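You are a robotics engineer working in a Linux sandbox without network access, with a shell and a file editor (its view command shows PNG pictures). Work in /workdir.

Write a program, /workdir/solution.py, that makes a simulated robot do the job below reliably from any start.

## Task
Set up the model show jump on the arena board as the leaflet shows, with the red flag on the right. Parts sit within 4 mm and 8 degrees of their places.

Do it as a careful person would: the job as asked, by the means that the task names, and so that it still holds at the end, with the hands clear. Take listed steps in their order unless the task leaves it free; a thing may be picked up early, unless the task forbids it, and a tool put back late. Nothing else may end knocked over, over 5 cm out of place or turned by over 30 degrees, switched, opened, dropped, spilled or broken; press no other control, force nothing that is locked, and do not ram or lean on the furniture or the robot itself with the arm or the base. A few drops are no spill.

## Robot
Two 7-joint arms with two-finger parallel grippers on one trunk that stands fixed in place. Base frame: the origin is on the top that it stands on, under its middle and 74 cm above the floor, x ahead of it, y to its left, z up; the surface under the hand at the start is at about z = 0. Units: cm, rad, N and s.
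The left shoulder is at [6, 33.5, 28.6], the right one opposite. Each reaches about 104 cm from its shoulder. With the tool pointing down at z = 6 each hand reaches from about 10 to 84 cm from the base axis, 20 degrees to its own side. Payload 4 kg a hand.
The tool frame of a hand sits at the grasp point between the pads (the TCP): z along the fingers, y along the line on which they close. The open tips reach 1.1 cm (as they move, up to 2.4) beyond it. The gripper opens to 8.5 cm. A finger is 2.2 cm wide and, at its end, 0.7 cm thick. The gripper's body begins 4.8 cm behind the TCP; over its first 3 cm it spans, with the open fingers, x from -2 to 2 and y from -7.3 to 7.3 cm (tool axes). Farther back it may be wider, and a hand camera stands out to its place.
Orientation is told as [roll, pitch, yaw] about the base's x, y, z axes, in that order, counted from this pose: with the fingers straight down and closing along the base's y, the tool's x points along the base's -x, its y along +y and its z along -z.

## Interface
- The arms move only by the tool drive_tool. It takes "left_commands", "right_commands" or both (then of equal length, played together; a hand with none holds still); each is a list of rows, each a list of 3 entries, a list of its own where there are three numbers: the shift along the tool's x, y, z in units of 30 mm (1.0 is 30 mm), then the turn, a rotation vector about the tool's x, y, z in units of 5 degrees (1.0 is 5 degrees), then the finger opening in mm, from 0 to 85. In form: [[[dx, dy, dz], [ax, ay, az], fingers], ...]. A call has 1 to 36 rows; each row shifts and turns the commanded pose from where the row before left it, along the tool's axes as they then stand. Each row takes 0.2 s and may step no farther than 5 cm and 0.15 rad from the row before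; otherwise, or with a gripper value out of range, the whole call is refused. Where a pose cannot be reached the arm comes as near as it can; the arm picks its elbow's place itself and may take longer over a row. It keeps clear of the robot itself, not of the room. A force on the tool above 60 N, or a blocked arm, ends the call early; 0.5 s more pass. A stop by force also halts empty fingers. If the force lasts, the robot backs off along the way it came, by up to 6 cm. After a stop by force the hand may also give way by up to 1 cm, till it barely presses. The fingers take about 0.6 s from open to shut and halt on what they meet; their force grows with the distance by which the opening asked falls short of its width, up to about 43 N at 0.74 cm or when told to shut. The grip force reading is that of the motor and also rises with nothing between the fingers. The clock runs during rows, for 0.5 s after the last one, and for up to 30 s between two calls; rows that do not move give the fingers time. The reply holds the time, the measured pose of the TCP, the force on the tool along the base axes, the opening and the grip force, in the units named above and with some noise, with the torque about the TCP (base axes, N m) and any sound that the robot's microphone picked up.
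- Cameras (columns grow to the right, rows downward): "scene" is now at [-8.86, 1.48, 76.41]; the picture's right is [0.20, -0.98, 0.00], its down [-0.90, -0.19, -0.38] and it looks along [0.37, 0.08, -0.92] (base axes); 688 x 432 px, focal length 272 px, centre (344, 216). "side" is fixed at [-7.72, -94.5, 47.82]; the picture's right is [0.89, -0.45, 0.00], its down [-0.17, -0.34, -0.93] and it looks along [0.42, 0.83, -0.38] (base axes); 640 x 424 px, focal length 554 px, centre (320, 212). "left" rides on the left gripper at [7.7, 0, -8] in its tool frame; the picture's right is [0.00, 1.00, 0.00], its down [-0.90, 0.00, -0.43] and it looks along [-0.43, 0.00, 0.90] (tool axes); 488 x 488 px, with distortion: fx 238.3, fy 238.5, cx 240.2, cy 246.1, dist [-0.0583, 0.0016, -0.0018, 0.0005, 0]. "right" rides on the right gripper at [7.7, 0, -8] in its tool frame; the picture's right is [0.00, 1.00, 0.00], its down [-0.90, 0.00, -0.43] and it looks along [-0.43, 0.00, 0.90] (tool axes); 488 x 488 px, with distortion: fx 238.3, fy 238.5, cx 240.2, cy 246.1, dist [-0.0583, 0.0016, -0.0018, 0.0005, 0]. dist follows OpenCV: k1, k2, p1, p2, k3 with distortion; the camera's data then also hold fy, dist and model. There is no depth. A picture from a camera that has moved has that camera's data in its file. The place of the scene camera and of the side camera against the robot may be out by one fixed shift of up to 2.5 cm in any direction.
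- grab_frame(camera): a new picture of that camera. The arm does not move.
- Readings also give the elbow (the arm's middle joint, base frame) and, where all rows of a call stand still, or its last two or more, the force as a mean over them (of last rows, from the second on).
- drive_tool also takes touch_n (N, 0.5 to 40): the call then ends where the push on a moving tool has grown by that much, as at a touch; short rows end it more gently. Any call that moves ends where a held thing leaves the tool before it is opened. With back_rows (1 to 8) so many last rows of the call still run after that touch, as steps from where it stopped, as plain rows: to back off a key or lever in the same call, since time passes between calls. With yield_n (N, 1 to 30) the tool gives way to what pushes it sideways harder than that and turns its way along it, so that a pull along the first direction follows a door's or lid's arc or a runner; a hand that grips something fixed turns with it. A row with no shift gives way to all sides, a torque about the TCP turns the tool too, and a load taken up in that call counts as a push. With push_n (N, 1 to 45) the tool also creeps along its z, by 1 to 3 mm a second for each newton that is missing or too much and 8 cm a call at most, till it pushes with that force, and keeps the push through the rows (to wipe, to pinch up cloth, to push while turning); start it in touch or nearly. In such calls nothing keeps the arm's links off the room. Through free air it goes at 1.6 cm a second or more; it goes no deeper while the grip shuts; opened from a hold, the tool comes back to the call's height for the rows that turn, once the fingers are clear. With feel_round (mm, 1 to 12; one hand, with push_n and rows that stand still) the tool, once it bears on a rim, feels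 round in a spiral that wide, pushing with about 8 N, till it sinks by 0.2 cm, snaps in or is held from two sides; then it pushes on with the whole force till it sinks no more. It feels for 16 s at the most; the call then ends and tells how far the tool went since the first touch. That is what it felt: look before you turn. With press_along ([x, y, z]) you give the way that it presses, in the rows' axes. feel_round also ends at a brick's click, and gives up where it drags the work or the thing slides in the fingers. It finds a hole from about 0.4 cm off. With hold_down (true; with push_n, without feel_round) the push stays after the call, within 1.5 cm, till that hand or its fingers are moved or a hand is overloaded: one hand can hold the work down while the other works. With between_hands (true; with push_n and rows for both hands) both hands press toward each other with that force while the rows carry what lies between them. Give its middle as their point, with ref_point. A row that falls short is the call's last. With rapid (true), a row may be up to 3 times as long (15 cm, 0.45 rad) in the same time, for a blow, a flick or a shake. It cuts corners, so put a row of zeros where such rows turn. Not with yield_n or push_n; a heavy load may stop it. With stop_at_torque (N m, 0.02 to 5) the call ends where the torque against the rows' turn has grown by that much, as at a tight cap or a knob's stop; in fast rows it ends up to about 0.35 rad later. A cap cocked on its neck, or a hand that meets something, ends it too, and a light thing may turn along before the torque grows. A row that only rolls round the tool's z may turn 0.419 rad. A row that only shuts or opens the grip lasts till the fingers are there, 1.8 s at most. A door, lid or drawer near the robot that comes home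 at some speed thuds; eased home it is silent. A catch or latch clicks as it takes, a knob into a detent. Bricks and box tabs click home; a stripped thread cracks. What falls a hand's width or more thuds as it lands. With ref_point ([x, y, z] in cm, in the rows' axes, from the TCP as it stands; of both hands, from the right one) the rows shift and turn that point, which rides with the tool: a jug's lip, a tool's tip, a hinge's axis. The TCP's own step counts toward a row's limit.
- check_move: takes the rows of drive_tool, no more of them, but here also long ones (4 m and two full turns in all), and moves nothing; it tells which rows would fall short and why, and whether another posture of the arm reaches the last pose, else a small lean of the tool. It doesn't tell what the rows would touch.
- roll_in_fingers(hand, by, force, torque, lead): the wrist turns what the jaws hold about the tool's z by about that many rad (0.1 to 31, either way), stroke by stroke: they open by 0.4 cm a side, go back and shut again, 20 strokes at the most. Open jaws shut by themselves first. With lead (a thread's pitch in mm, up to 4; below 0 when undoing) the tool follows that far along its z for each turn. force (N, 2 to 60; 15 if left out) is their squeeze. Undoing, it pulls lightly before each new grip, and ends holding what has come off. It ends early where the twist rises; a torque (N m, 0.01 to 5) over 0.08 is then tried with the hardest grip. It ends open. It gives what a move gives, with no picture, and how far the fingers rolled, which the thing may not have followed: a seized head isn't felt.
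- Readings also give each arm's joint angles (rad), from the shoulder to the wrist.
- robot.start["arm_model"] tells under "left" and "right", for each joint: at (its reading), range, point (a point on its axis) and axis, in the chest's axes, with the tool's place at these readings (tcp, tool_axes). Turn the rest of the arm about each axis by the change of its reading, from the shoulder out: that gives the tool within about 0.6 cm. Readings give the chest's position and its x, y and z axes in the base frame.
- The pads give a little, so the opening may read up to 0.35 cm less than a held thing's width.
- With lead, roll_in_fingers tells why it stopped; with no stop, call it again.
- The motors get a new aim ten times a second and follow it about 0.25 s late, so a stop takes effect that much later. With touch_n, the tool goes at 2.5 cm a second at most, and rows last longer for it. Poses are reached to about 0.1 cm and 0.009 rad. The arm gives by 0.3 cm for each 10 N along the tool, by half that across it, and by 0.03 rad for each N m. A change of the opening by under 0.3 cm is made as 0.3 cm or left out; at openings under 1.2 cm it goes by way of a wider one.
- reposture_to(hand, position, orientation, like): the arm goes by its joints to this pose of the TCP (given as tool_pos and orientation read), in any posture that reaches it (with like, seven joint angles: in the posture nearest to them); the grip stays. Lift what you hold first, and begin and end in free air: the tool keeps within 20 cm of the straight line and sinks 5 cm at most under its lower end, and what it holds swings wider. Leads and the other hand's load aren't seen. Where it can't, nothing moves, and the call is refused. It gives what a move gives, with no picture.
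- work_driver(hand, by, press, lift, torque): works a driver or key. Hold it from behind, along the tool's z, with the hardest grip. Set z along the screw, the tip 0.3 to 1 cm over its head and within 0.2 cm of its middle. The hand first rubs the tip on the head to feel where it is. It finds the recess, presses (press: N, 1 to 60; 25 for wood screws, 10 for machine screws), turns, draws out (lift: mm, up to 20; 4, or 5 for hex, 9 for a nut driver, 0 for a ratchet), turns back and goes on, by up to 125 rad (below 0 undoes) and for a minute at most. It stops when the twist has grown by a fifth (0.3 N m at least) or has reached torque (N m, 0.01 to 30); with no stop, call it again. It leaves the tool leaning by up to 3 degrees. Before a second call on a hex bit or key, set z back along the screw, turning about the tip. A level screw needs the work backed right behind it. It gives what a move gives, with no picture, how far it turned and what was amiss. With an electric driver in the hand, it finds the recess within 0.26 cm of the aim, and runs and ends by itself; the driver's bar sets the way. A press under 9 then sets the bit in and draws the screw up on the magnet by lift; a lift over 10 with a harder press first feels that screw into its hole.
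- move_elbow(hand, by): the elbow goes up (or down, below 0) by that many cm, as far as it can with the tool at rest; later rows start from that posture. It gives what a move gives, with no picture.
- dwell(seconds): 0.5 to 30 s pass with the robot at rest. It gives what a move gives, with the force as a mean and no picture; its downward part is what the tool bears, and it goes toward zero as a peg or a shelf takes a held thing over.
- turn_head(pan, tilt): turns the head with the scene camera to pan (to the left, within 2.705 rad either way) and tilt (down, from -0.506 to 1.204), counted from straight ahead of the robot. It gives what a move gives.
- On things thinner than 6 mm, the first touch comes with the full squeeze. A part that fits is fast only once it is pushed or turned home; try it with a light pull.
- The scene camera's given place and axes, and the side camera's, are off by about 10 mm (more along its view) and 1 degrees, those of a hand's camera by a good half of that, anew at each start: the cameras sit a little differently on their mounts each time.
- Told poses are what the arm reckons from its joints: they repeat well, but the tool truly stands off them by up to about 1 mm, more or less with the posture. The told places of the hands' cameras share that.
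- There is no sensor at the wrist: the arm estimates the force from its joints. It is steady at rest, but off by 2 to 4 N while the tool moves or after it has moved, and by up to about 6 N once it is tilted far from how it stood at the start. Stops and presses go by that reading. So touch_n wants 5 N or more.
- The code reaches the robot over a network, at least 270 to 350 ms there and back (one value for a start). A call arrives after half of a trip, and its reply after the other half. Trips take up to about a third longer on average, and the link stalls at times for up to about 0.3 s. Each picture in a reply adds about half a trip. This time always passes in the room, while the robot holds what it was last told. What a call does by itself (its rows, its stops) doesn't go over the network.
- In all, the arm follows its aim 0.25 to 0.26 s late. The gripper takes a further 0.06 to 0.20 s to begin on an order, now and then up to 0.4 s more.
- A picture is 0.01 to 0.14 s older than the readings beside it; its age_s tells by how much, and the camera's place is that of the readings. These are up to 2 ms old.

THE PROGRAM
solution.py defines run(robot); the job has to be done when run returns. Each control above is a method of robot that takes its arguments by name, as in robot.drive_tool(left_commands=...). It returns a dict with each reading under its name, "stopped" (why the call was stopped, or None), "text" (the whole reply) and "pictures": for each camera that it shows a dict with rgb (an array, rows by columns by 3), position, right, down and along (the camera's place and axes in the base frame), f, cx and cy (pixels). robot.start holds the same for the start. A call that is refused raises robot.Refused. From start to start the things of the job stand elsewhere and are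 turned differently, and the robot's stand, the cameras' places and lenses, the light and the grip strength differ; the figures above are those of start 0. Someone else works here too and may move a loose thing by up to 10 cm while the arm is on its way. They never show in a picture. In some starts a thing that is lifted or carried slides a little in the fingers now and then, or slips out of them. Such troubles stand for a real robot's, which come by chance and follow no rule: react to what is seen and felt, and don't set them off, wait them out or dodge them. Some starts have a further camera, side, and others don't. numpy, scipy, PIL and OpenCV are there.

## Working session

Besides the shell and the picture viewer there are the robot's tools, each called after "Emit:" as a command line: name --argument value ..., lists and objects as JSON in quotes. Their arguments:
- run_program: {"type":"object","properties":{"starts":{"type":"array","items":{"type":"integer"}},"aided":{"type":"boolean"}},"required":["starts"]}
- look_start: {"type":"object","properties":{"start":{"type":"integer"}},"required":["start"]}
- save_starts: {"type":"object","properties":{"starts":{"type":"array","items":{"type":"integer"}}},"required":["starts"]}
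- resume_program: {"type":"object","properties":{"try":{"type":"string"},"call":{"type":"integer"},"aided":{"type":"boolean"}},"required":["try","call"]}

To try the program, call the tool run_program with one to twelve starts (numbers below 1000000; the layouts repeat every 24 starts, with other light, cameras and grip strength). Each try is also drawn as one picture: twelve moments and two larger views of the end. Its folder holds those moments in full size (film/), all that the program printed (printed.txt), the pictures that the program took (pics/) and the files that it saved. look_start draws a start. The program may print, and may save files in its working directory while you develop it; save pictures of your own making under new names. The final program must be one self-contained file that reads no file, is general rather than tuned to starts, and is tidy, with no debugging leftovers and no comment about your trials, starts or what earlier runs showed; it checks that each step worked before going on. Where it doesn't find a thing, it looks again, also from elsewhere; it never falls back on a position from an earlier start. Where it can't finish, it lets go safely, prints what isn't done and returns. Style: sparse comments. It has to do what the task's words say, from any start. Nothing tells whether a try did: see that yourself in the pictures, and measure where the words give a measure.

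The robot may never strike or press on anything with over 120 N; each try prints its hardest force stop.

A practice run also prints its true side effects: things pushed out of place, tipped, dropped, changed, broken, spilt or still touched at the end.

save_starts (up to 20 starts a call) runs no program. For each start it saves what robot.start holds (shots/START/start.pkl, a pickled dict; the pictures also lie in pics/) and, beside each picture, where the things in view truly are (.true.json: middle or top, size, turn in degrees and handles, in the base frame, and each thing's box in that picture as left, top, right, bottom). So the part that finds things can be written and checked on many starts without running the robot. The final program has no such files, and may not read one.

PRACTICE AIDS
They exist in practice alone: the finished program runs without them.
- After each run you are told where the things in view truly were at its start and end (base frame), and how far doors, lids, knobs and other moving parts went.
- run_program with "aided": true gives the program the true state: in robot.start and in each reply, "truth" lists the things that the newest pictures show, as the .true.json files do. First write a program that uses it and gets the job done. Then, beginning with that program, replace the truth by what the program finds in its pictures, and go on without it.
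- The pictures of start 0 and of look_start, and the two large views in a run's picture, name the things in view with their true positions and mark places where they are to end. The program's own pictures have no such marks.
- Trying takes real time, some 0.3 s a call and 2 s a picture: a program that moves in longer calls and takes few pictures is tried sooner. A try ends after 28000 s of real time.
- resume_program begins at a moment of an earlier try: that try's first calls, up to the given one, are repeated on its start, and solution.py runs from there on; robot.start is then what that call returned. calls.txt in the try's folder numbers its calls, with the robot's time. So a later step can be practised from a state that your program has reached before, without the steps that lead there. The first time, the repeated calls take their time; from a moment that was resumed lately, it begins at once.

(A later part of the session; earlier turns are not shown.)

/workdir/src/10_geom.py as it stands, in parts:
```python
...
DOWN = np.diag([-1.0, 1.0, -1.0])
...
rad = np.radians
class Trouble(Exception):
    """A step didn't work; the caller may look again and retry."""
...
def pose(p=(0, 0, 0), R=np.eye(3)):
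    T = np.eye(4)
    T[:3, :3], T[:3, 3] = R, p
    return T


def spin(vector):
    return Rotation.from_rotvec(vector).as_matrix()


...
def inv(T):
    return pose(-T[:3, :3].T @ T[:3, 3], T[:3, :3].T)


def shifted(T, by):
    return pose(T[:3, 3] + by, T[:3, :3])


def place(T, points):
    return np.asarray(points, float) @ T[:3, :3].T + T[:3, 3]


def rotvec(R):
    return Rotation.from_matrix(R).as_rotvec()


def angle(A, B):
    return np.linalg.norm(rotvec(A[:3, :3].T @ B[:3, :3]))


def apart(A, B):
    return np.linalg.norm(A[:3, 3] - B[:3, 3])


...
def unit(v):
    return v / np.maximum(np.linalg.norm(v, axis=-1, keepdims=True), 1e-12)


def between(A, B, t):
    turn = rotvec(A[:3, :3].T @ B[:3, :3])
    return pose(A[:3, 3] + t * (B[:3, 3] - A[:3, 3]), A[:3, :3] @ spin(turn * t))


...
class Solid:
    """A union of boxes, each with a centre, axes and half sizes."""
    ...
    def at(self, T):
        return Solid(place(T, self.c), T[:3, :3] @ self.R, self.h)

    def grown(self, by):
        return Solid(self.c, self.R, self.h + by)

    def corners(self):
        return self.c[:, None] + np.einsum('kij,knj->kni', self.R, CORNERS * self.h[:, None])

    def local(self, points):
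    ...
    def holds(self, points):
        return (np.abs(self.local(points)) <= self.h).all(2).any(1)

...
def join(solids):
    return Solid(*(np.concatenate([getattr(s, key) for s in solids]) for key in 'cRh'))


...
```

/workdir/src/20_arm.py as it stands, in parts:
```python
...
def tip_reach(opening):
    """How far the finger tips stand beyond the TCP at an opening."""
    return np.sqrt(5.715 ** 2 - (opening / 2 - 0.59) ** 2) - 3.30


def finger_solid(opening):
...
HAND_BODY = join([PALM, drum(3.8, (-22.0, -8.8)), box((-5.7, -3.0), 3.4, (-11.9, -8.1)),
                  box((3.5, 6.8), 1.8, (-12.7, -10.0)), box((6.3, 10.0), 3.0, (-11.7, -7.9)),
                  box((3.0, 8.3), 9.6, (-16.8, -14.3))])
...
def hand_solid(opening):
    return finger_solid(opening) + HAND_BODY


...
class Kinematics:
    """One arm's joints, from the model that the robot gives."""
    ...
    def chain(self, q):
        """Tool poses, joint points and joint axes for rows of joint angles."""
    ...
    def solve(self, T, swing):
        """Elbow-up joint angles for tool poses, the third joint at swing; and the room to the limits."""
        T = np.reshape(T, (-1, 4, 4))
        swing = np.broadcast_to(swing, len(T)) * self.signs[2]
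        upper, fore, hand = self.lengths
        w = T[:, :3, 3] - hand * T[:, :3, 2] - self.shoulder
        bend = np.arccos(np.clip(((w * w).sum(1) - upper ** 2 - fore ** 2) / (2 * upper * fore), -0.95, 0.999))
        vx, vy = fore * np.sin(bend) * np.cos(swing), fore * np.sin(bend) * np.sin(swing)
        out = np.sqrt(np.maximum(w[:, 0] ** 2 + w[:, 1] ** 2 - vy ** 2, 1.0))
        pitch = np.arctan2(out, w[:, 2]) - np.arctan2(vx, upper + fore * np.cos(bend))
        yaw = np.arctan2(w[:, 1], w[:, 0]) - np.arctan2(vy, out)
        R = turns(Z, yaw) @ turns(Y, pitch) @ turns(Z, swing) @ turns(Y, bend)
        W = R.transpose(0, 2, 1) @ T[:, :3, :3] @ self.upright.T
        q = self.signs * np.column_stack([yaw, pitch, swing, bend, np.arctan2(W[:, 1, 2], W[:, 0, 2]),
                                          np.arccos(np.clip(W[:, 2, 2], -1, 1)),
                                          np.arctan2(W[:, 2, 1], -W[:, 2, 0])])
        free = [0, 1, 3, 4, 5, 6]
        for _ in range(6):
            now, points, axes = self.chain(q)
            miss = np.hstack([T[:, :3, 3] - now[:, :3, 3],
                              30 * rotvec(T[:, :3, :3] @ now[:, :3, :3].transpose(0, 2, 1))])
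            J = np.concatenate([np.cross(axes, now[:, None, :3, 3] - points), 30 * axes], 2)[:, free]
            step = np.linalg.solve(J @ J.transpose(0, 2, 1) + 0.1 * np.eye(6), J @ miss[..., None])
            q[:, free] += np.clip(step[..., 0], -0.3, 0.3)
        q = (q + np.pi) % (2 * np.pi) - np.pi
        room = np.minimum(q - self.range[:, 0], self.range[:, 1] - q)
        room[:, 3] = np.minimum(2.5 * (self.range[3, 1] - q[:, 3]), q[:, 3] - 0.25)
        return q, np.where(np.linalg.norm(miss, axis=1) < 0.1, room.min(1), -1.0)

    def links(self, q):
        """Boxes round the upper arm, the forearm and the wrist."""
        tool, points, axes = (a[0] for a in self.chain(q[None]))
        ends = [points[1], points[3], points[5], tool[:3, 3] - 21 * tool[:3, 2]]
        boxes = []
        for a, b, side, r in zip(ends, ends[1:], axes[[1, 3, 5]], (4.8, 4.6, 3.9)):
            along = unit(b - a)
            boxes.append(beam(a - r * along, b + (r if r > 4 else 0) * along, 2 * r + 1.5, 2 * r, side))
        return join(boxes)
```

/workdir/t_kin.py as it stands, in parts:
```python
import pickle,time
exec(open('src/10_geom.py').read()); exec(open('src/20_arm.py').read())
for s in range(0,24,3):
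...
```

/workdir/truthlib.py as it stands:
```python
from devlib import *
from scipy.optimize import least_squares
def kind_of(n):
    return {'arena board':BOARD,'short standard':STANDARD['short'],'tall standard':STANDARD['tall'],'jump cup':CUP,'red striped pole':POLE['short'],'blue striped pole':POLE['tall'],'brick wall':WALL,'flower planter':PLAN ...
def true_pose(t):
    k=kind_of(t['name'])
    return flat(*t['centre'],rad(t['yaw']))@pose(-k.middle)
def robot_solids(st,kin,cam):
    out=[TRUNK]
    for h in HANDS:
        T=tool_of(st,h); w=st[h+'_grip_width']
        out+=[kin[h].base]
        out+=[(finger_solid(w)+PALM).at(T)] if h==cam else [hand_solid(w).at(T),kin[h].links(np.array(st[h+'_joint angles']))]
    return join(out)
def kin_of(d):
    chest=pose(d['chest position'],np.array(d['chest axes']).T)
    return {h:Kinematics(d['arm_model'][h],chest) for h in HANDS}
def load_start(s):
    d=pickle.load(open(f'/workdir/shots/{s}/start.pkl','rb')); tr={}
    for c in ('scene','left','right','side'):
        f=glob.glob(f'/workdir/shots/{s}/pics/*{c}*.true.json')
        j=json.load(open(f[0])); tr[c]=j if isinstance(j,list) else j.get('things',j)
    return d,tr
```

View /workdir/v/a.png

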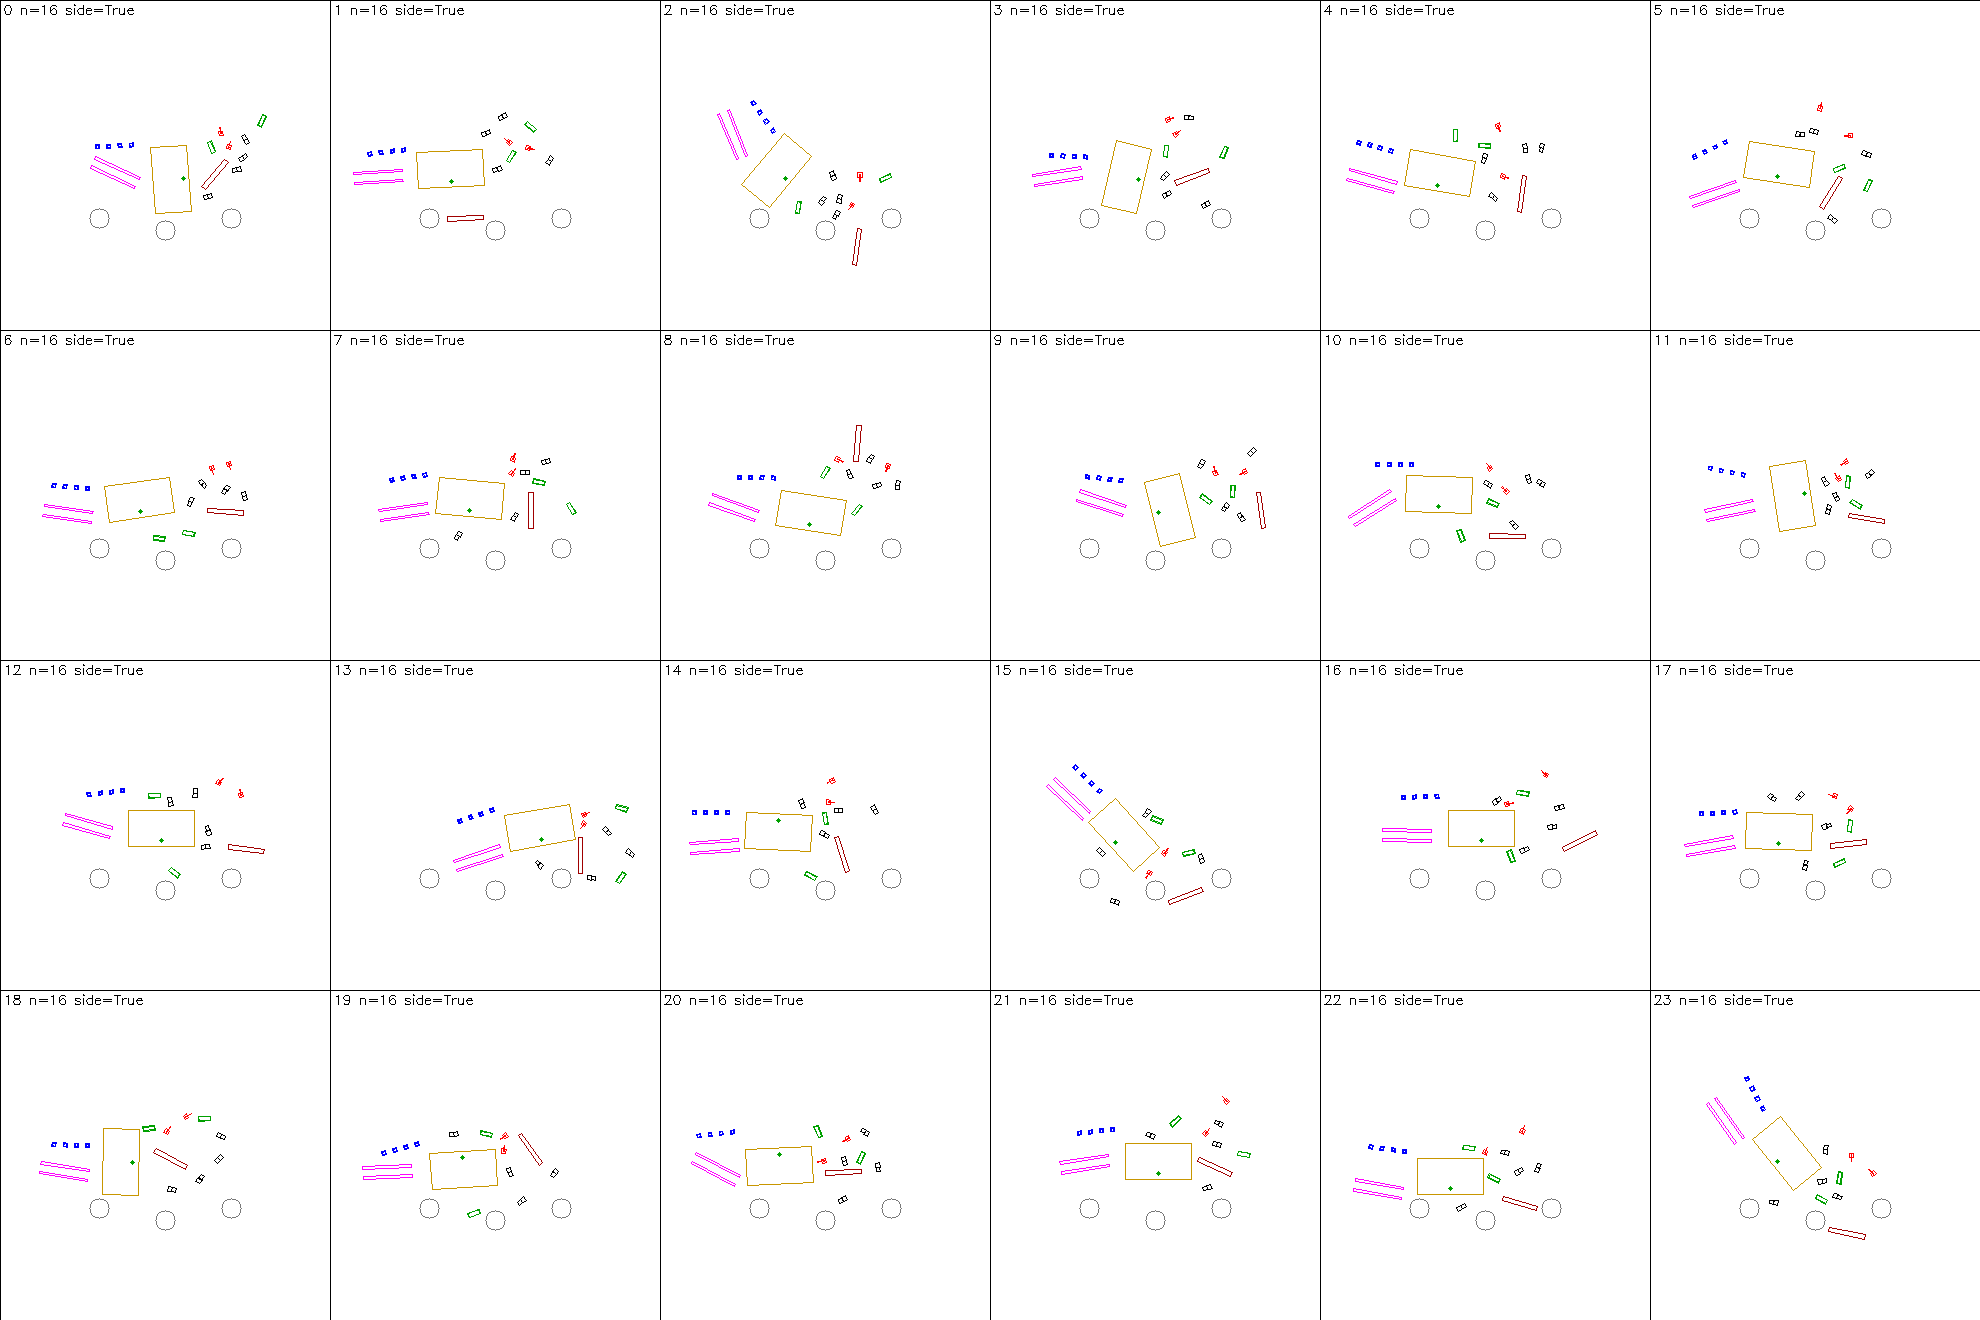

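```bash
cd /workdir; python - <<'E'
import re
p='src/20_arm.py'; s=open(p).read()
old=s[s.index("        free = [0, 1, 3, 4, 5, 6]"):s.index("    def links(self, q):")]
new='''        for _ in range(6):
            q, miss = self.approach(q, T, [0, 1, 3, 4, 5, 6])
        q = (q + np.pi) % (2 * np.pi) - np.pi
        return q, np.where(miss < 0.1, self.room(q), -1.0)

    def approach(self, q, T, free):
        """One step of the free joints toward the poses, by the least motion; and the miss before it."""
        now, points, axes = self.chain(q)
        miss = np.hstack([T[:, :3, 3] - now[:, :3, 3], 30 * rotvec(T[:, :3, :3] @ now[:, :3, :3].transpose(0, 2, 1))])
        J = np.concatenate([np.cross(axes, now[:, None, :3, 3] - points), 30 * axes], 2)[:, free]
        step = np.zeros_like(q)
        step[:, free] = np.linalg.solve(J @ J.transpose(0, 2, 1) + 0.1 * np.eye(len(free)), J @ miss[..., None])[..., 0]
        return q + np.clip(step, -0.3, 0.3), np.linalg.norm(miss, axis=1)

    def follow(self, q, poses):
        """The joint angles with which the arm tracks a row of poses."""
        rows = [q[None]]
        for T in poses:
            q = rows[-1]
            for _ in range(3):
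                q, _ = self.approach(q, T[None], list(range(7)))
            rows.append(q)
        return np.vstack(rows)[1:]

    def room(self, q):
        room = np.minimum(q - self.range[:, 0], self.range[:, 1] - q)
        room[:, 3] = np.minimum(2.5 * (self.range[3, 1] - q[:, 3]), q[:, 3] - 0.25)
        return room.min(1)

'''
s=s.replace(old,new); open(p,'w').write(s)
E
cat > t_follow.py <<'E'
from truthlib import *
import re
d,_=load_start(16); kin=kin_of(d)
last={}
for f in ('runs/008_start16/printed.txt','runs/006_start16/printed.txt'):
  last={}
  for l in open(f):
    m=re.match(r'(line|repost) (left|right) .*\[([^\]]*)\]',l)
    if not m: continue
    q=np.array(m[3].split(),float); h=m[2]
    if len(q)!=7: continue
    if m[1]=='line' and h in last and np.abs(q-last[h]).max()>0.25:
        A,B=kin[h].chain(np.array([last[h],q]))[0]
        t0=time.time(); p=kin[h].follow(last[h],[between(A,B,(i+1)/15) for i in range(15)])[-1]
        print(h,'move',(q-last[h]).round(2),'pred err',(p-q).round(2),'%.3f'%(time.time()-t0))
    last[h]=q
E
python t_follow.py | head -50
```

```text
left move [ 0.49 -0.01 -0.1  -0.18  0.05  0.2  -0.6 ] pred err [ 0.02 -0.    0.02  0.   -0.01 -0.    0.01] 0.012
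right move [-0.31 -0.16  0.17 -0.16  0.43  0.39 -0.18] pred err [ 0.01  0.    0.01  0.   -0.    0.    0.  ] 0.012
left move [-0.15 -0.19  0.04  0.53 -0.03 -0.34  0.2 ] pred err [-0.02  0.   -0.02 -0.    0.01  0.   -0.01] 0.012
left move [-0.03 -0.17 -0.02 -0.14 -0.04  0.3   0.04] pred err [ 0.01 -0.    0.01  0.   -0.   -0.    0.  ] 0.012
right move [-0.01  0.24  0.    0.15 -0.01 -0.4   0.02] pred err [-0.  0. -0. -0.  0. -0. -0.] 0.012
right move [-0.01  0.24 -0.01  0.07 -0.01 -0.29  0.  ] pred err [ 0. -0.  0.  0. -0.  0.  0.] 0.012
right move [ 0.01 -0.41  0.01 -0.23  0.02  0.64 -0.02] pred err [ 0. -0.  0.  0. -0.  0.  0.] 0.012
right move [ 0.94  0.62 -0.29 -0.9   0.18  0.3  -1.32] pred err [-0.02  0.   -0.03 -0.    0.02  0.   -0.01] 0.012
right move [ 0.02  0.2   0.02  0.21  0.01 -0.41 -0.01] pred err [-0.01  0.   -0.01 -0.    0.01  0.   -0.01] 0.013
right move [-0.03 -0.32 -0.04 -0.33  0.    0.65  0.  ] pred err [ 0.02 -0.    0.03  0.   -0.01 -0.    0.01] 0.012
right move [ 0.01  0.14  0.01  0.18  0.03 -0.32 -0.11] pred err [ 0. -0.  0.  0. -0. -0.  0.] 0.012
right move [ 0.   -0.15  0.   -0.18 -0.03  0.32  0.11] pred err [-0.01  0.   -0.01 -0.    0.    0.   -0.  ] 0.012
right move [ 0.    0.12 -0.01  0.18 -0.01 -0.3   0.05] pred err [ 0. -0.  0.  0. -0.  0.  0.] 0.011
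right move [-0.01  0.19 -0.01  0.12 -0.05 -0.31  0.06] pred err [-0.01  0.   -0.01 -0.    0.01 -0.   -0.01] 0.012
right move [ 0.03 -0.2   0.03 -0.12  0.04  0.31 -0.05] pred err [-0.    0.   -0.01 -0.    0.   -0.   -0.  ] 0.012
right move [ 0.04  0.19  0.05  0.12  0.02 -0.32 -0.04] pred err [-0.02  0.   -0.02 -0.    0.02  0.   -0.02] 0.012
right move [-0.03 -0.2  -0.03 -0.12 -0.03  0.31  0.04] pred err [ 0.01 -0.    0.01  0.   -0.   -0.    0.  ] 0.012
right move [-0.01  0.18 -0.03  0.11 -0.03 -0.28  0.06] pred err [ 0. -0.  0.  0. -0.  0.  0.] 0.012
right move [ 0.01 -0.18  0.02 -0.11  0.04  0.28 -0.06] pred err [ 0. -0.  0.  0. -0.  0.  0.] 0.012
right move [ 0.01  0.18  0.02  0.12  0.   -0.29 -0.01] pred err [-0.01  0.   -0.01 -0.    0.01  0.   -0.01] 0.012
right move [-0.09  0.19 -0.11  0.11 -0.17 -0.28  0.16] pred err [-0.01 -0.   -0.01 -0.    0.01 -0.   -0.01] 0.012
right move [ 0.12 -0.19  0.14 -0.1   0.15  0.28 -0.15] pred err [-0.01 -0.   -0.01 -0.    0.01 -0.   -0.01] 0.012
right move [-0.03  0.19 -0.03  0.1  -0.06 -0.28  0.09] pred err [-0.  0. -0. -0.  0. -0. -0.] 0.012
right move [ 0.04 -0.19  0.04 -0.1   0.06  0.28 -0.08] pred err [-0.    0.   -0.01 -0.    0.   -0.   -0.  ] 0.011
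right move [ 0.06  0.19  0.08  0.11  0.06 -0.29 -0.08] pred err [-0.02  0.   -0.02 -0.    0.02  0.   -0.02] 0.012
right move [-0.05 -0.19 -0.07 -0.11 -0.06  0.29  0.09] pred err [ 0.01 -0.    0.01  0.   -0.01 -0.    0.01] 0.012
right move [-0.02 -0.23 -0.03 -0.13 -0.06  0.33  0.14] pred err [-0.  0. -0. -0.  0.  0. -0.] 0.012
right move [ 0.03  0.18  0.04  0.14  0.04 -0.31 -0.05] pred err [-0.  0. -0. -0.  0.  0. -0.] 0.012
right move [-0.02 -0.18 -0.03 -0.14 -0.04  0.31  0.05] pred err [-0.    0.   -0.01 -0.    0.    0.   -0.  ] 0.012
right move [ 0.12  0.21  0.16  0.14  0.12 -0.34 -0.17] pred err [-0.01 -0.   -0.02 -0.    0.03  0.   -0.03] 0.012
right move [-0.12 -0.21 -0.16 -0.14 -0.12  0.34  0.16] pred err [ 0.02 -0.    0.02  0.   -0.01 -0.    0.01] 0.012
right move [-0.04  0.18 -0.06  0.13 -0.04 -0.3   0.07] pred err [ 0.01 -0.    0.02  0.   -0.02  0.    0.02] 0.012
right move [ 0.03 -0.18  0.05 -0.13  0.04  0.31 -0.07] pred err [-0.01  0.   -0.01 -0.    0.01 -0.   -0.01] 0.012
right move [ 0.01 -0.25  0.   -0.29 -0.03  0.54  0.07] pred err [-0.01  0.   -0.01 -0.   -0.   -0.    0.  ] 0.012
left move [ 0.02  0.08  0.03  0.2   0.   -0.29  0.  ] pred err [-0.02  0.   -0.03 -0.    0.01  0.   -0.01] 0.012
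left move [-0.02 -0.09 -0.02 -0.19 -0.01  0.29  0.  ] pred err [ 0.02 -0.    0.02  0.   -0.   -0.    0.  ] 0.012
left move [-0.01  0.12 -0.02  0.22  0.01 -0.34  0.  ] pred err [ 0.01 -0.    0.02  0.   -0.01 -0.    0.01] 0.012
left move [-0.02 -0.12 -0.01 -0.22  0.    0.34  0.  ] pred err [ 0.01 -0.    0.02  0.   -0.   -0.    0.  ] 0.012
left move [-0.07  0.14 -0.08  0.23  0.06 -0.37 -0.11] pred err [ 0.07 -0.    0.09  0.   -0.03 -0.01  0.03] 0.012
left move [-0.02 -0.14 -0.02 -0.23 -0.05  0.37  0.09] pred err [ 0.01 -0.    0.01  0.   -0.   -0.    0.  ] 0.012
left move [-0.01  0.12  0.    0.22 -0.01 -0.35  0.  ] pred err [ 0. -0.  0.  0. -0.  0.  0.] 0.011
left move [ 0.01 -0.12  0.01 -0.22  0.01  0.34  0.  ] pred err [-0.01  0.   -0.01 -0.    0.   -0.   -0.  ] 0.012
left move [-0.01  0.17 -0.01  0.27 -0.01 -0.43  0.07] pred err [ 0.   -0.    0.01  0.   -0.    0.    0.  ] 0.012
left move [ 0.   -0.16  0.   -0.27  0.01  0.43 -0.07] pred err [ 0. -0.  0.  0. -0.  0.  0.] 0.012
left move [ 0.02  0.21  0.02  0.24  0.12 -0.37 -0.28] pred err [ 0.01 -0.    0.01  0.   -0.01 -0.    0.01] 0.012
left move [-0.04 -0.21 -0.05 -0.24 -0.11  0.37  0.27] pred err [ 0.01 -0.    0.01  0.   -0.   -0.    0.  ] 0.012
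left move [ 0.    0.25  0.01  0.35  0.04 -0.59 -0.06] pred err [-0.01  0.   -0.01 -0.    0.    0.   -0.  ] 0.012
left move [ 0.01 -0.25  0.   -0.35 -0.04  0.59  0.06] pred err [-0.  0. -0. -0. -0. -0.  0.] 0.012
left move [ 0.01  0.24  0.    0.34 -0.02 -0.57  0.04] pred err [-0.01  0.   -0.01 -0.    0.   -0.   -0.  ] 0.012
left move [ 0.01 -0.25  0.02 -0.33  0.03  0.57 -0.05] pred err [-0.01  0.   -0.01 -0.   -0.    0.    0.  ] 0.012
```

```bash
cd /workdir; cat > src/60_motion.py <<'E'


# ---------------------------------------------------------------- moving an arm

SWINGS = np.array([0, 0.4, -0.4, 0.8, -0.8])
OVER_LOOSE_THINGS = 8.0


def line(A, B, step):
    count = int(max(1, np.ceil(apart(A, B) / step), np.ceil(angle(A, B) / 0.12)))
    return [between(A, B, (i + 1) / count) for i in range(count)]


def lowest(solid):
    return solid.corners()[..., 2].min()


def swept(solid, poses):
    return join([solid.at(T) for T in poses])


class Space:
    """What an arm keeps clear of: the things on the bench, and fixtures that include their margins."""

    def __init__(self, kin, things, fixtures):
        self.kin, self.things, self.fixtures = kin, things, fixtures
        self.column = fixtures + kin.base.grown(0.8)

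    def arm_fits(self, q, room, slack=0.0):
        if self.kin.room(q).min() < room:
            return False
        tools = self.kin.chain(q)[0]
        links = [self.kin.links(row) for row in q]
        arm = join(links)
        return (arm.gap(self.fixtures, 0) >= slack and arm.gap(self.things, 2) >= 2 and lowest(arm) > 3
                and all(HAND_BODY.at(T).gap(boxes.first(), 1) >= 1 for T, boxes in zip(tools, links)))

    def postures(self, poses):
        """Joint angles that reach all the poses, for each swing of the elbow that does; the best first."""
        q, room = self.kin.solve(np.tile(poses, (len(SWINGS), 1, 1)), np.repeat(SWINGS, len(poses)))
        q, room = q.reshape(len(SWINGS), -1, 7), room.reshape(len(SWINGS), -1).min(1)
        costs = 0.5 * np.abs(SWINGS) + 4 * np.maximum(0.4 - room, 0)
        for i in np.argsort(costs):
            if room[i] > 0.12 and np.ptp(q[i], axis=0).max() < 1.6 and self.arm_fits(q[i], 0.12):
                yield q[i], costs[i]

    def joint_line(self, stops, step):
        rows = []
        for a, b in zip(stops, stops[1:]):
            tools = self.kin.chain(np.linspace(a, b, 9))[0]
            count = max(max(apart(A, B) / step, angle(A, B) / 0.125) for A, B in zip(tools, tools[1:]))
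            rows.append(np.linspace(a, b, 2 + int(max(8 * count, np.abs(b - a).max() / 0.14)))[1:])
        return np.vstack(rows)

    def route(self, q, start, q_goal, goal, solid, step):
        """A way up, across and down: the poses of each leg, and the joint angles across."""
        rng = np.random.default_rng(0)
        slack = min(0, solid.at(start).gap(self.column, 0), self.kin.links(q).gap(self.fixtures, 0)) - 0.1

        def rise(q, T, height, margin):
            lift = height - lowest(solid.at(T))
            if lift < 0.3:
                return [], q, T
            poses = line(T, shifted(T, lift * Z), step)
            rows, hands = self.kin.follow(q, poses), swept(solid, poses)
            if hands.gap(self.column, 0) >= slack and hands.gap(self.things, 1) >= margin and self.arm_fits(rows, 0.03, slack):
                return poses, rows[-1], poses[-1]

        levels = [(rise(q, start, h, -np.inf), rise(q_goal, goal, h, 0.5)) for h in OVER_LOOSE_THINGS + 1 + 3 * np.arange(9)]
        ups, downs = ([end for end in ends if end] for ends in zip(*levels))
        levels = [level for level in levels if all(level)]
        for attempt in range(400 if ups and downs else 0):
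            if attempt < len(levels):
                (up, a, _), (down, b, _) = levels[attempt]
                stops = [a, b]
            else:
                (up, a, _), (down, b, _) = ups[rng.integers(len(ups))], downs[rng.integers(len(downs))]
                spread = np.array([1, 0.7, 0.7, 1, 1, 1, 2]) * (0.15 + attempt / 600)
                shares = np.sort(rng.uniform(0.1, 0.9, 1 + attempt % 2))
                stops = [a] + [a + t * (b - a) + rng.normal(0, spread) for t in shares] + [b]
            rows = self.joint_line(stops, step)
            across = self.kin.chain(rows)[0]
            if across[:, 2, 2].max() > max(-0.7, start[2, 2], goal[2, 2]) + 0.1:
                continue
            hands = swept(solid, across)
            if (lowest(hands) > OVER_LOOSE_THINGS and hands.gap(self.things, 2) >= 2
                    and hands.gap(self.column, 0) >= slack and self.arm_fits(rows, 0.03, slack)):
                across[-1] = down[-1] if down else goal
                return up, list(across), (down[-2::-1] + [goal]) if down else [], rows
        return None


class Arm:
    """One arm: what it was last told, what it reads and what it holds."""

    def __init__(self, robot, name):
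        start = robot.start
        self.robot, self.name = robot, name
        self.kin = Kinematics(start['arm_model'][name], pose(start['chest position'], np.array(start['chest axes']).T))
        self.read(start)
        self.aim, self.opening, self.mount = self.tool, min(self.width, 8.5), np.eye(4)
        self.load = self.hold = self.rest = None

    def read(self, reply):
        R = Rotation.from_euler('xyz', reply[self.name + '_orientation']).as_matrix() @ DOWN
        self.tool = pose(reply[self.name + '_tool_pos'], R)
        self.q = np.array(reply[self.name + '_joint angles'])
        self.width = reply[self.name + '_grip_width']
        self.force = np.array(reply[self.name + '_contact_force'])

    def body(self):
        return join([self.kin.base, self.kin.links(self.q), hand_solid(self.width).at(self.tool)])

    def carried(self):
        hand = hand_solid(self.width)
        return hand + self.load.kind.solid.at(self.hold) if self.load else hand

    def call(self, control, **arguments):
        try:
            reply = getattr(self.robot, control)(**arguments)
        except self.robot.Refused as refusal:
            raise Trouble(f'{control} was refused: {refusal}')
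        self.read(reply)
        if reply['stopped']:
            self.aim = pose(self.tool[:3, 3], self.aim[:3, :3])
        if apart(self.aim, self.tool) > 0.25 or angle(self.aim, self.tool) > rad(0.8):
            self.aim = self.tool
        if self.load and self.width < self.opening + 0.25:
            raise Trouble(f'the {self.load.kind.name} slipped out of the fingers')
        return reply['stopped']

    def drive(self, poses, **options):
        """Runs rows through the poses; tells whether a touch ended them."""
        for i in range(0, len(poses), 36):
            batch = poses[i:i + 36]
            steps = [inv(A) @ B for A, B in zip([self.aim] + batch, batch)]
            rows = [[(S[:3, 3] / 3).tolist(), (rotvec(S[:3, :3]) / rad(5)).tolist(), float(10 * self.opening)] for S in steps]
            self.aim = batch[-1]
            stopped = self.call('drive_tool', **{self.name + '_commands': rows}, **options)
            if stopped and options:
                return True
            if stopped:
                raise Trouble(f'the {self.name} arm {stopped}')
            if not options and (apart(self.tool, batch[-1]) > 1 or angle(self.tool, batch[-1]) > rad(4)):
                raise Trouble(f'the {self.name} arm fell short')
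        return False

    def move(self, T, step=3.0, **options):
        return self.drive(line(self.aim, T, step), **options)

    def move_exactly(self, T, within=0.025):
        """Moves by what the readings say is missing, till they agree."""
        for _ in range(4):
            miss = inv(self.tool) @ T
            if np.linalg.norm((T - self.tool)[:2, 3]) < within and apart(self.tool, T) < 0.15 and angle(self.tool, T) < 0.004:
                return
            self.move(self.aim @ miss, 1.0)

    def set_fingers(self, opening):
        self.opening = float(np.clip(opening, 0, 8.5))
        self.drive([self.aim] * 3)

    def reposture(self, T, like):
        self.aim = T
        turn = Rotation.from_matrix(T[:3, :3] @ DOWN).as_euler('xyz')
        stopped = self.call('reposture_to', hand=self.name, position=T[:3, 3].tolist(), orientation=turn.tolist(),
                            like=like.tolist())
        if stopped:
            raise Trouble(f'the {self.name} arm {stopped}')

    def travel(self, goal, space, onward=()):
        """Goes to a pose by a clear way, arriving in a posture that can go on to the onward poses."""
        solid, step = self.carried(), 3.2 if self.load else 4.5
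        for q, _ in itertools.islice(space.postures(np.array([goal, *onward])), 2):
            way = space.route(self.q, self.aim, q[0], goal, solid, step)
            if way:
                break
        else:
            raise Trouble(f'no clear way for the {self.name} arm')
        up, across, down, rows = way
        poses = up + up[-1:] + across + (across[-1:] if down else []) + down
        ahead = [T for A, B in zip([goal, *onward], onward) for T in line(A, B, 3)]
        tracked = self.kin.follow(self.q, poses + ahead)
        slack = min(0, self.kin.links(self.q).gap(space.fixtures, 0)) - 0.1
        room = min(0.1, self.kin.room(self.q[None])[0] - 0.03)
        if abs(tracked[-1, 2]) < 1.1 and space.arm_fits(tracked, room, slack):
            self.drive(poses)
            return
        self.drive(up)
        for i in list(range(5, len(rows) - 2, 6)) + [len(rows) - 1]:
            self.reposture(across[i], rows[i])
        self.drive(down)
E
cat > src/70_plan.py <<'E'


# ---------------------------------------------------------------- choosing a grasp

TILTS = rad([0, 12, -12, 24, -24, 37, -37, 45, -45, 53, -53])
BACK_OFF, TIP_CLEARANCE = 8.5, 0.25


def backed_off(T, by=BACK_OFF):
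    return T @ pose(-by * Z)


def grasps(kind, T):
    """Ways to take a thing that lies at T."""
    for g in kind.grips:
        across = T[:3, :3] @ g.across
        if abs(across[2]) > 0.4:
            continue
        for flip, tilt, back in itertools.product((1, -1), TILTS, (0, 0.35, 0.7)):
            y = flip * across
            z = spin(y * tilt) @ unit(y * y[2] - Z)
            tip = place(T, g.at) + (g.depth - back) * z
            tip[2] = max(tip[2], TIP_CLEARANCE + 1.1 * abs(np.sin(tilt)) + (g.width / 2 + 1.4) * abs(y[2]))
            if (tip - place(T, g.at)) @ z > -0.15:
                tool = pose(tip - tip_reach(g.width) * z, np.column_stack([np.cross(y, z), y, z]))
                yield SimpleNamespace(tool=tool, hold=inv(tool) @ T, width=g.width,
                                      cost=g.cost + 3 * abs(tilt) + 2 * back)


def within_reach(kin, T):
    return 24.6 < np.linalg.norm(T[:3, 3] - kin.lengths[2] * T[:3, 2] - kin.shoulder) < 72


def hand_gap(space, poses, opening, width):
    """The room that the hand has along these poses, open, and at the first of them also shut."""
    fingers = swept(finger_solid(opening), poses) + finger_solid(width).at(poses[0])
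    body = swept(HAND_BODY, poses)
    if lowest(fingers) < TIP_CLEARANCE - 0.05 or lowest(body) < 1 or (fingers + body).gap(space.column, 0) < 0:
        return -1.0
    return min(fingers.gap(space.things, 1), body.gap(space.things, 1.5) - 0.5)


def lift_poses(tool):
    """A thing leaves its seat straight up, then goes back the way the hand came."""
    return [shifted(tool, 2 * Z), shifted(backed_off(tool, 4), 2 * Z)]


def taking(space, kind, grasp):
    """The cost of taking a thing by a grasp and how wide to open for it, or None."""
    poses = [backed_off(grasp.tool, by) for by in (0, 1.5, 3.5, 6, BACK_OFF)]
    own = kind.solid.at(grasp.hold)
    if (finger_solid(grasp.width + 0.3) + HAND_BODY).gap(own, 0.1) < 0.1:
        return None
    if swept(own, lift_poses(grasp.tool)).gap(space.column, 0) < -0.6:
        return None
    for spare, extra in ((1.5, 0), (0.8, 1)):
        gap = hand_gap(space, poses, grasp.width + spare, grasp.width)
        if gap > 0.15 and hand_solid(grasp.width + spare).at(poses[-1]).gap(space.things, 1) >= 1:
            for _, cost in space.postures(np.array([poses[-1], poses[0]] + lift_poses(grasp.tool))):
                return cost + extra + 2 * max(0.6 - gap, 0), grasp.width + spare
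            return None


def setting(space, kind, grasp, goal, entry):
    """The cost of setting a thing that is held by a grasp down at a goal, or None."""
    tool = goal @ inv(grasp.hold)
    poses = [shifted(tool, by * Z) for by in (0, 1.2, 2.5, 4.5, 7, entry + 5, BACK_OFF)]
    gap = hand_gap(space, poses, grasp.width + 0.8, grasp.width)
    if gap > 0.12 and swept(kind.solid.at(grasp.hold), poses).gap(space.column, 0) > -0.6:
        for _, cost in space.postures(np.array([poses[-2], tool, poses[-1]])):
            return cost + 2 * max(0.25 - gap, 0)


def best_plan(arms, things, goals, space_for, reluctance, limit=np.inf):
    """The cheapest way to bring one of the things to one of the goals with one arm."""
    options = []
    for thing, arm in itertools.product(things, arms):
        for grasp in grasps(thing.kind, thing.T):
            if not within_reach(arm.kin, grasp.tool):
                continue
            first = grasp.cost + reluctance(arm, grasp.tool, thing)
            for goal in goals:
                for S in thing.kind.alike:
                    tool = goal.T @ S @ inv(grasp.hold)
                    if tool[2, 2] < -0.55 and within_reach(arm.kin, tool):
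                        cost = first + goal.cost + reluctance(arm, tool) + 0.01 * apart(tool, grasp.tool)
                        options.append((cost, arm, thing, grasp, goal, S))
    best, taken = None, {}
    for cost, arm, thing, grasp, goal, S in sorted(options, key=lambda option: option[0]):
        if cost >= limit:
            break
        space = space_for(arm, thing)
        if id(grasp) not in taken:
            taken[id(grasp)] = taking(space, thing.kind, grasp)
        if taken[id(grasp)] and cost + taken[id(grasp)][0] < limit:
            extra = setting(space, thing.kind, grasp, goal.T @ S, goal.entry)
            if extra is not None and cost + taken[id(grasp)][0] + extra < limit:
                limit = cost + taken[id(grasp)][0] + extra
                best = SimpleNamespace(arm=arm, thing=thing, grasp=grasp, goal=goal, turn=S, cost=limit,
                                       opening=taken[id(grasp)][1])
    return best
E
python - <<'E'
p='/workdir/src/10_geom.py'; s=open(p).read()
s=s.replace('''    def grown(self, by):
        return Solid(self.c, self.R, self.h + by)
''','''    def grown(self, by):
        return Solid(self.c, self.R, self.h + by)

    def first(self):
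        return Solid(self.c[:1], self.R[:1], self.h[:1])
''')
open(p,'w').write(s)
E
sed -n 1,30p t_kin.py | head -5; ls runs runs/008_start16
```

```text
import pickle,time
exec(open('src/10_geom.py').read()); exec(open('src/20_arm.py').read())
for s in range(0,24,3):
    d=pickle.load(open(f'shots/{s}/start.pkl','rb'))
    chest=pose(d['chest position'],np.array(d['chest axes']).T)
runs:
003_start2
004_start16
005_start16
006_start16
007_start16
008_start16

runs/008_start16:
calls.txt
film
film.png
log.pkl
pics
printed.txt
solution.py
```

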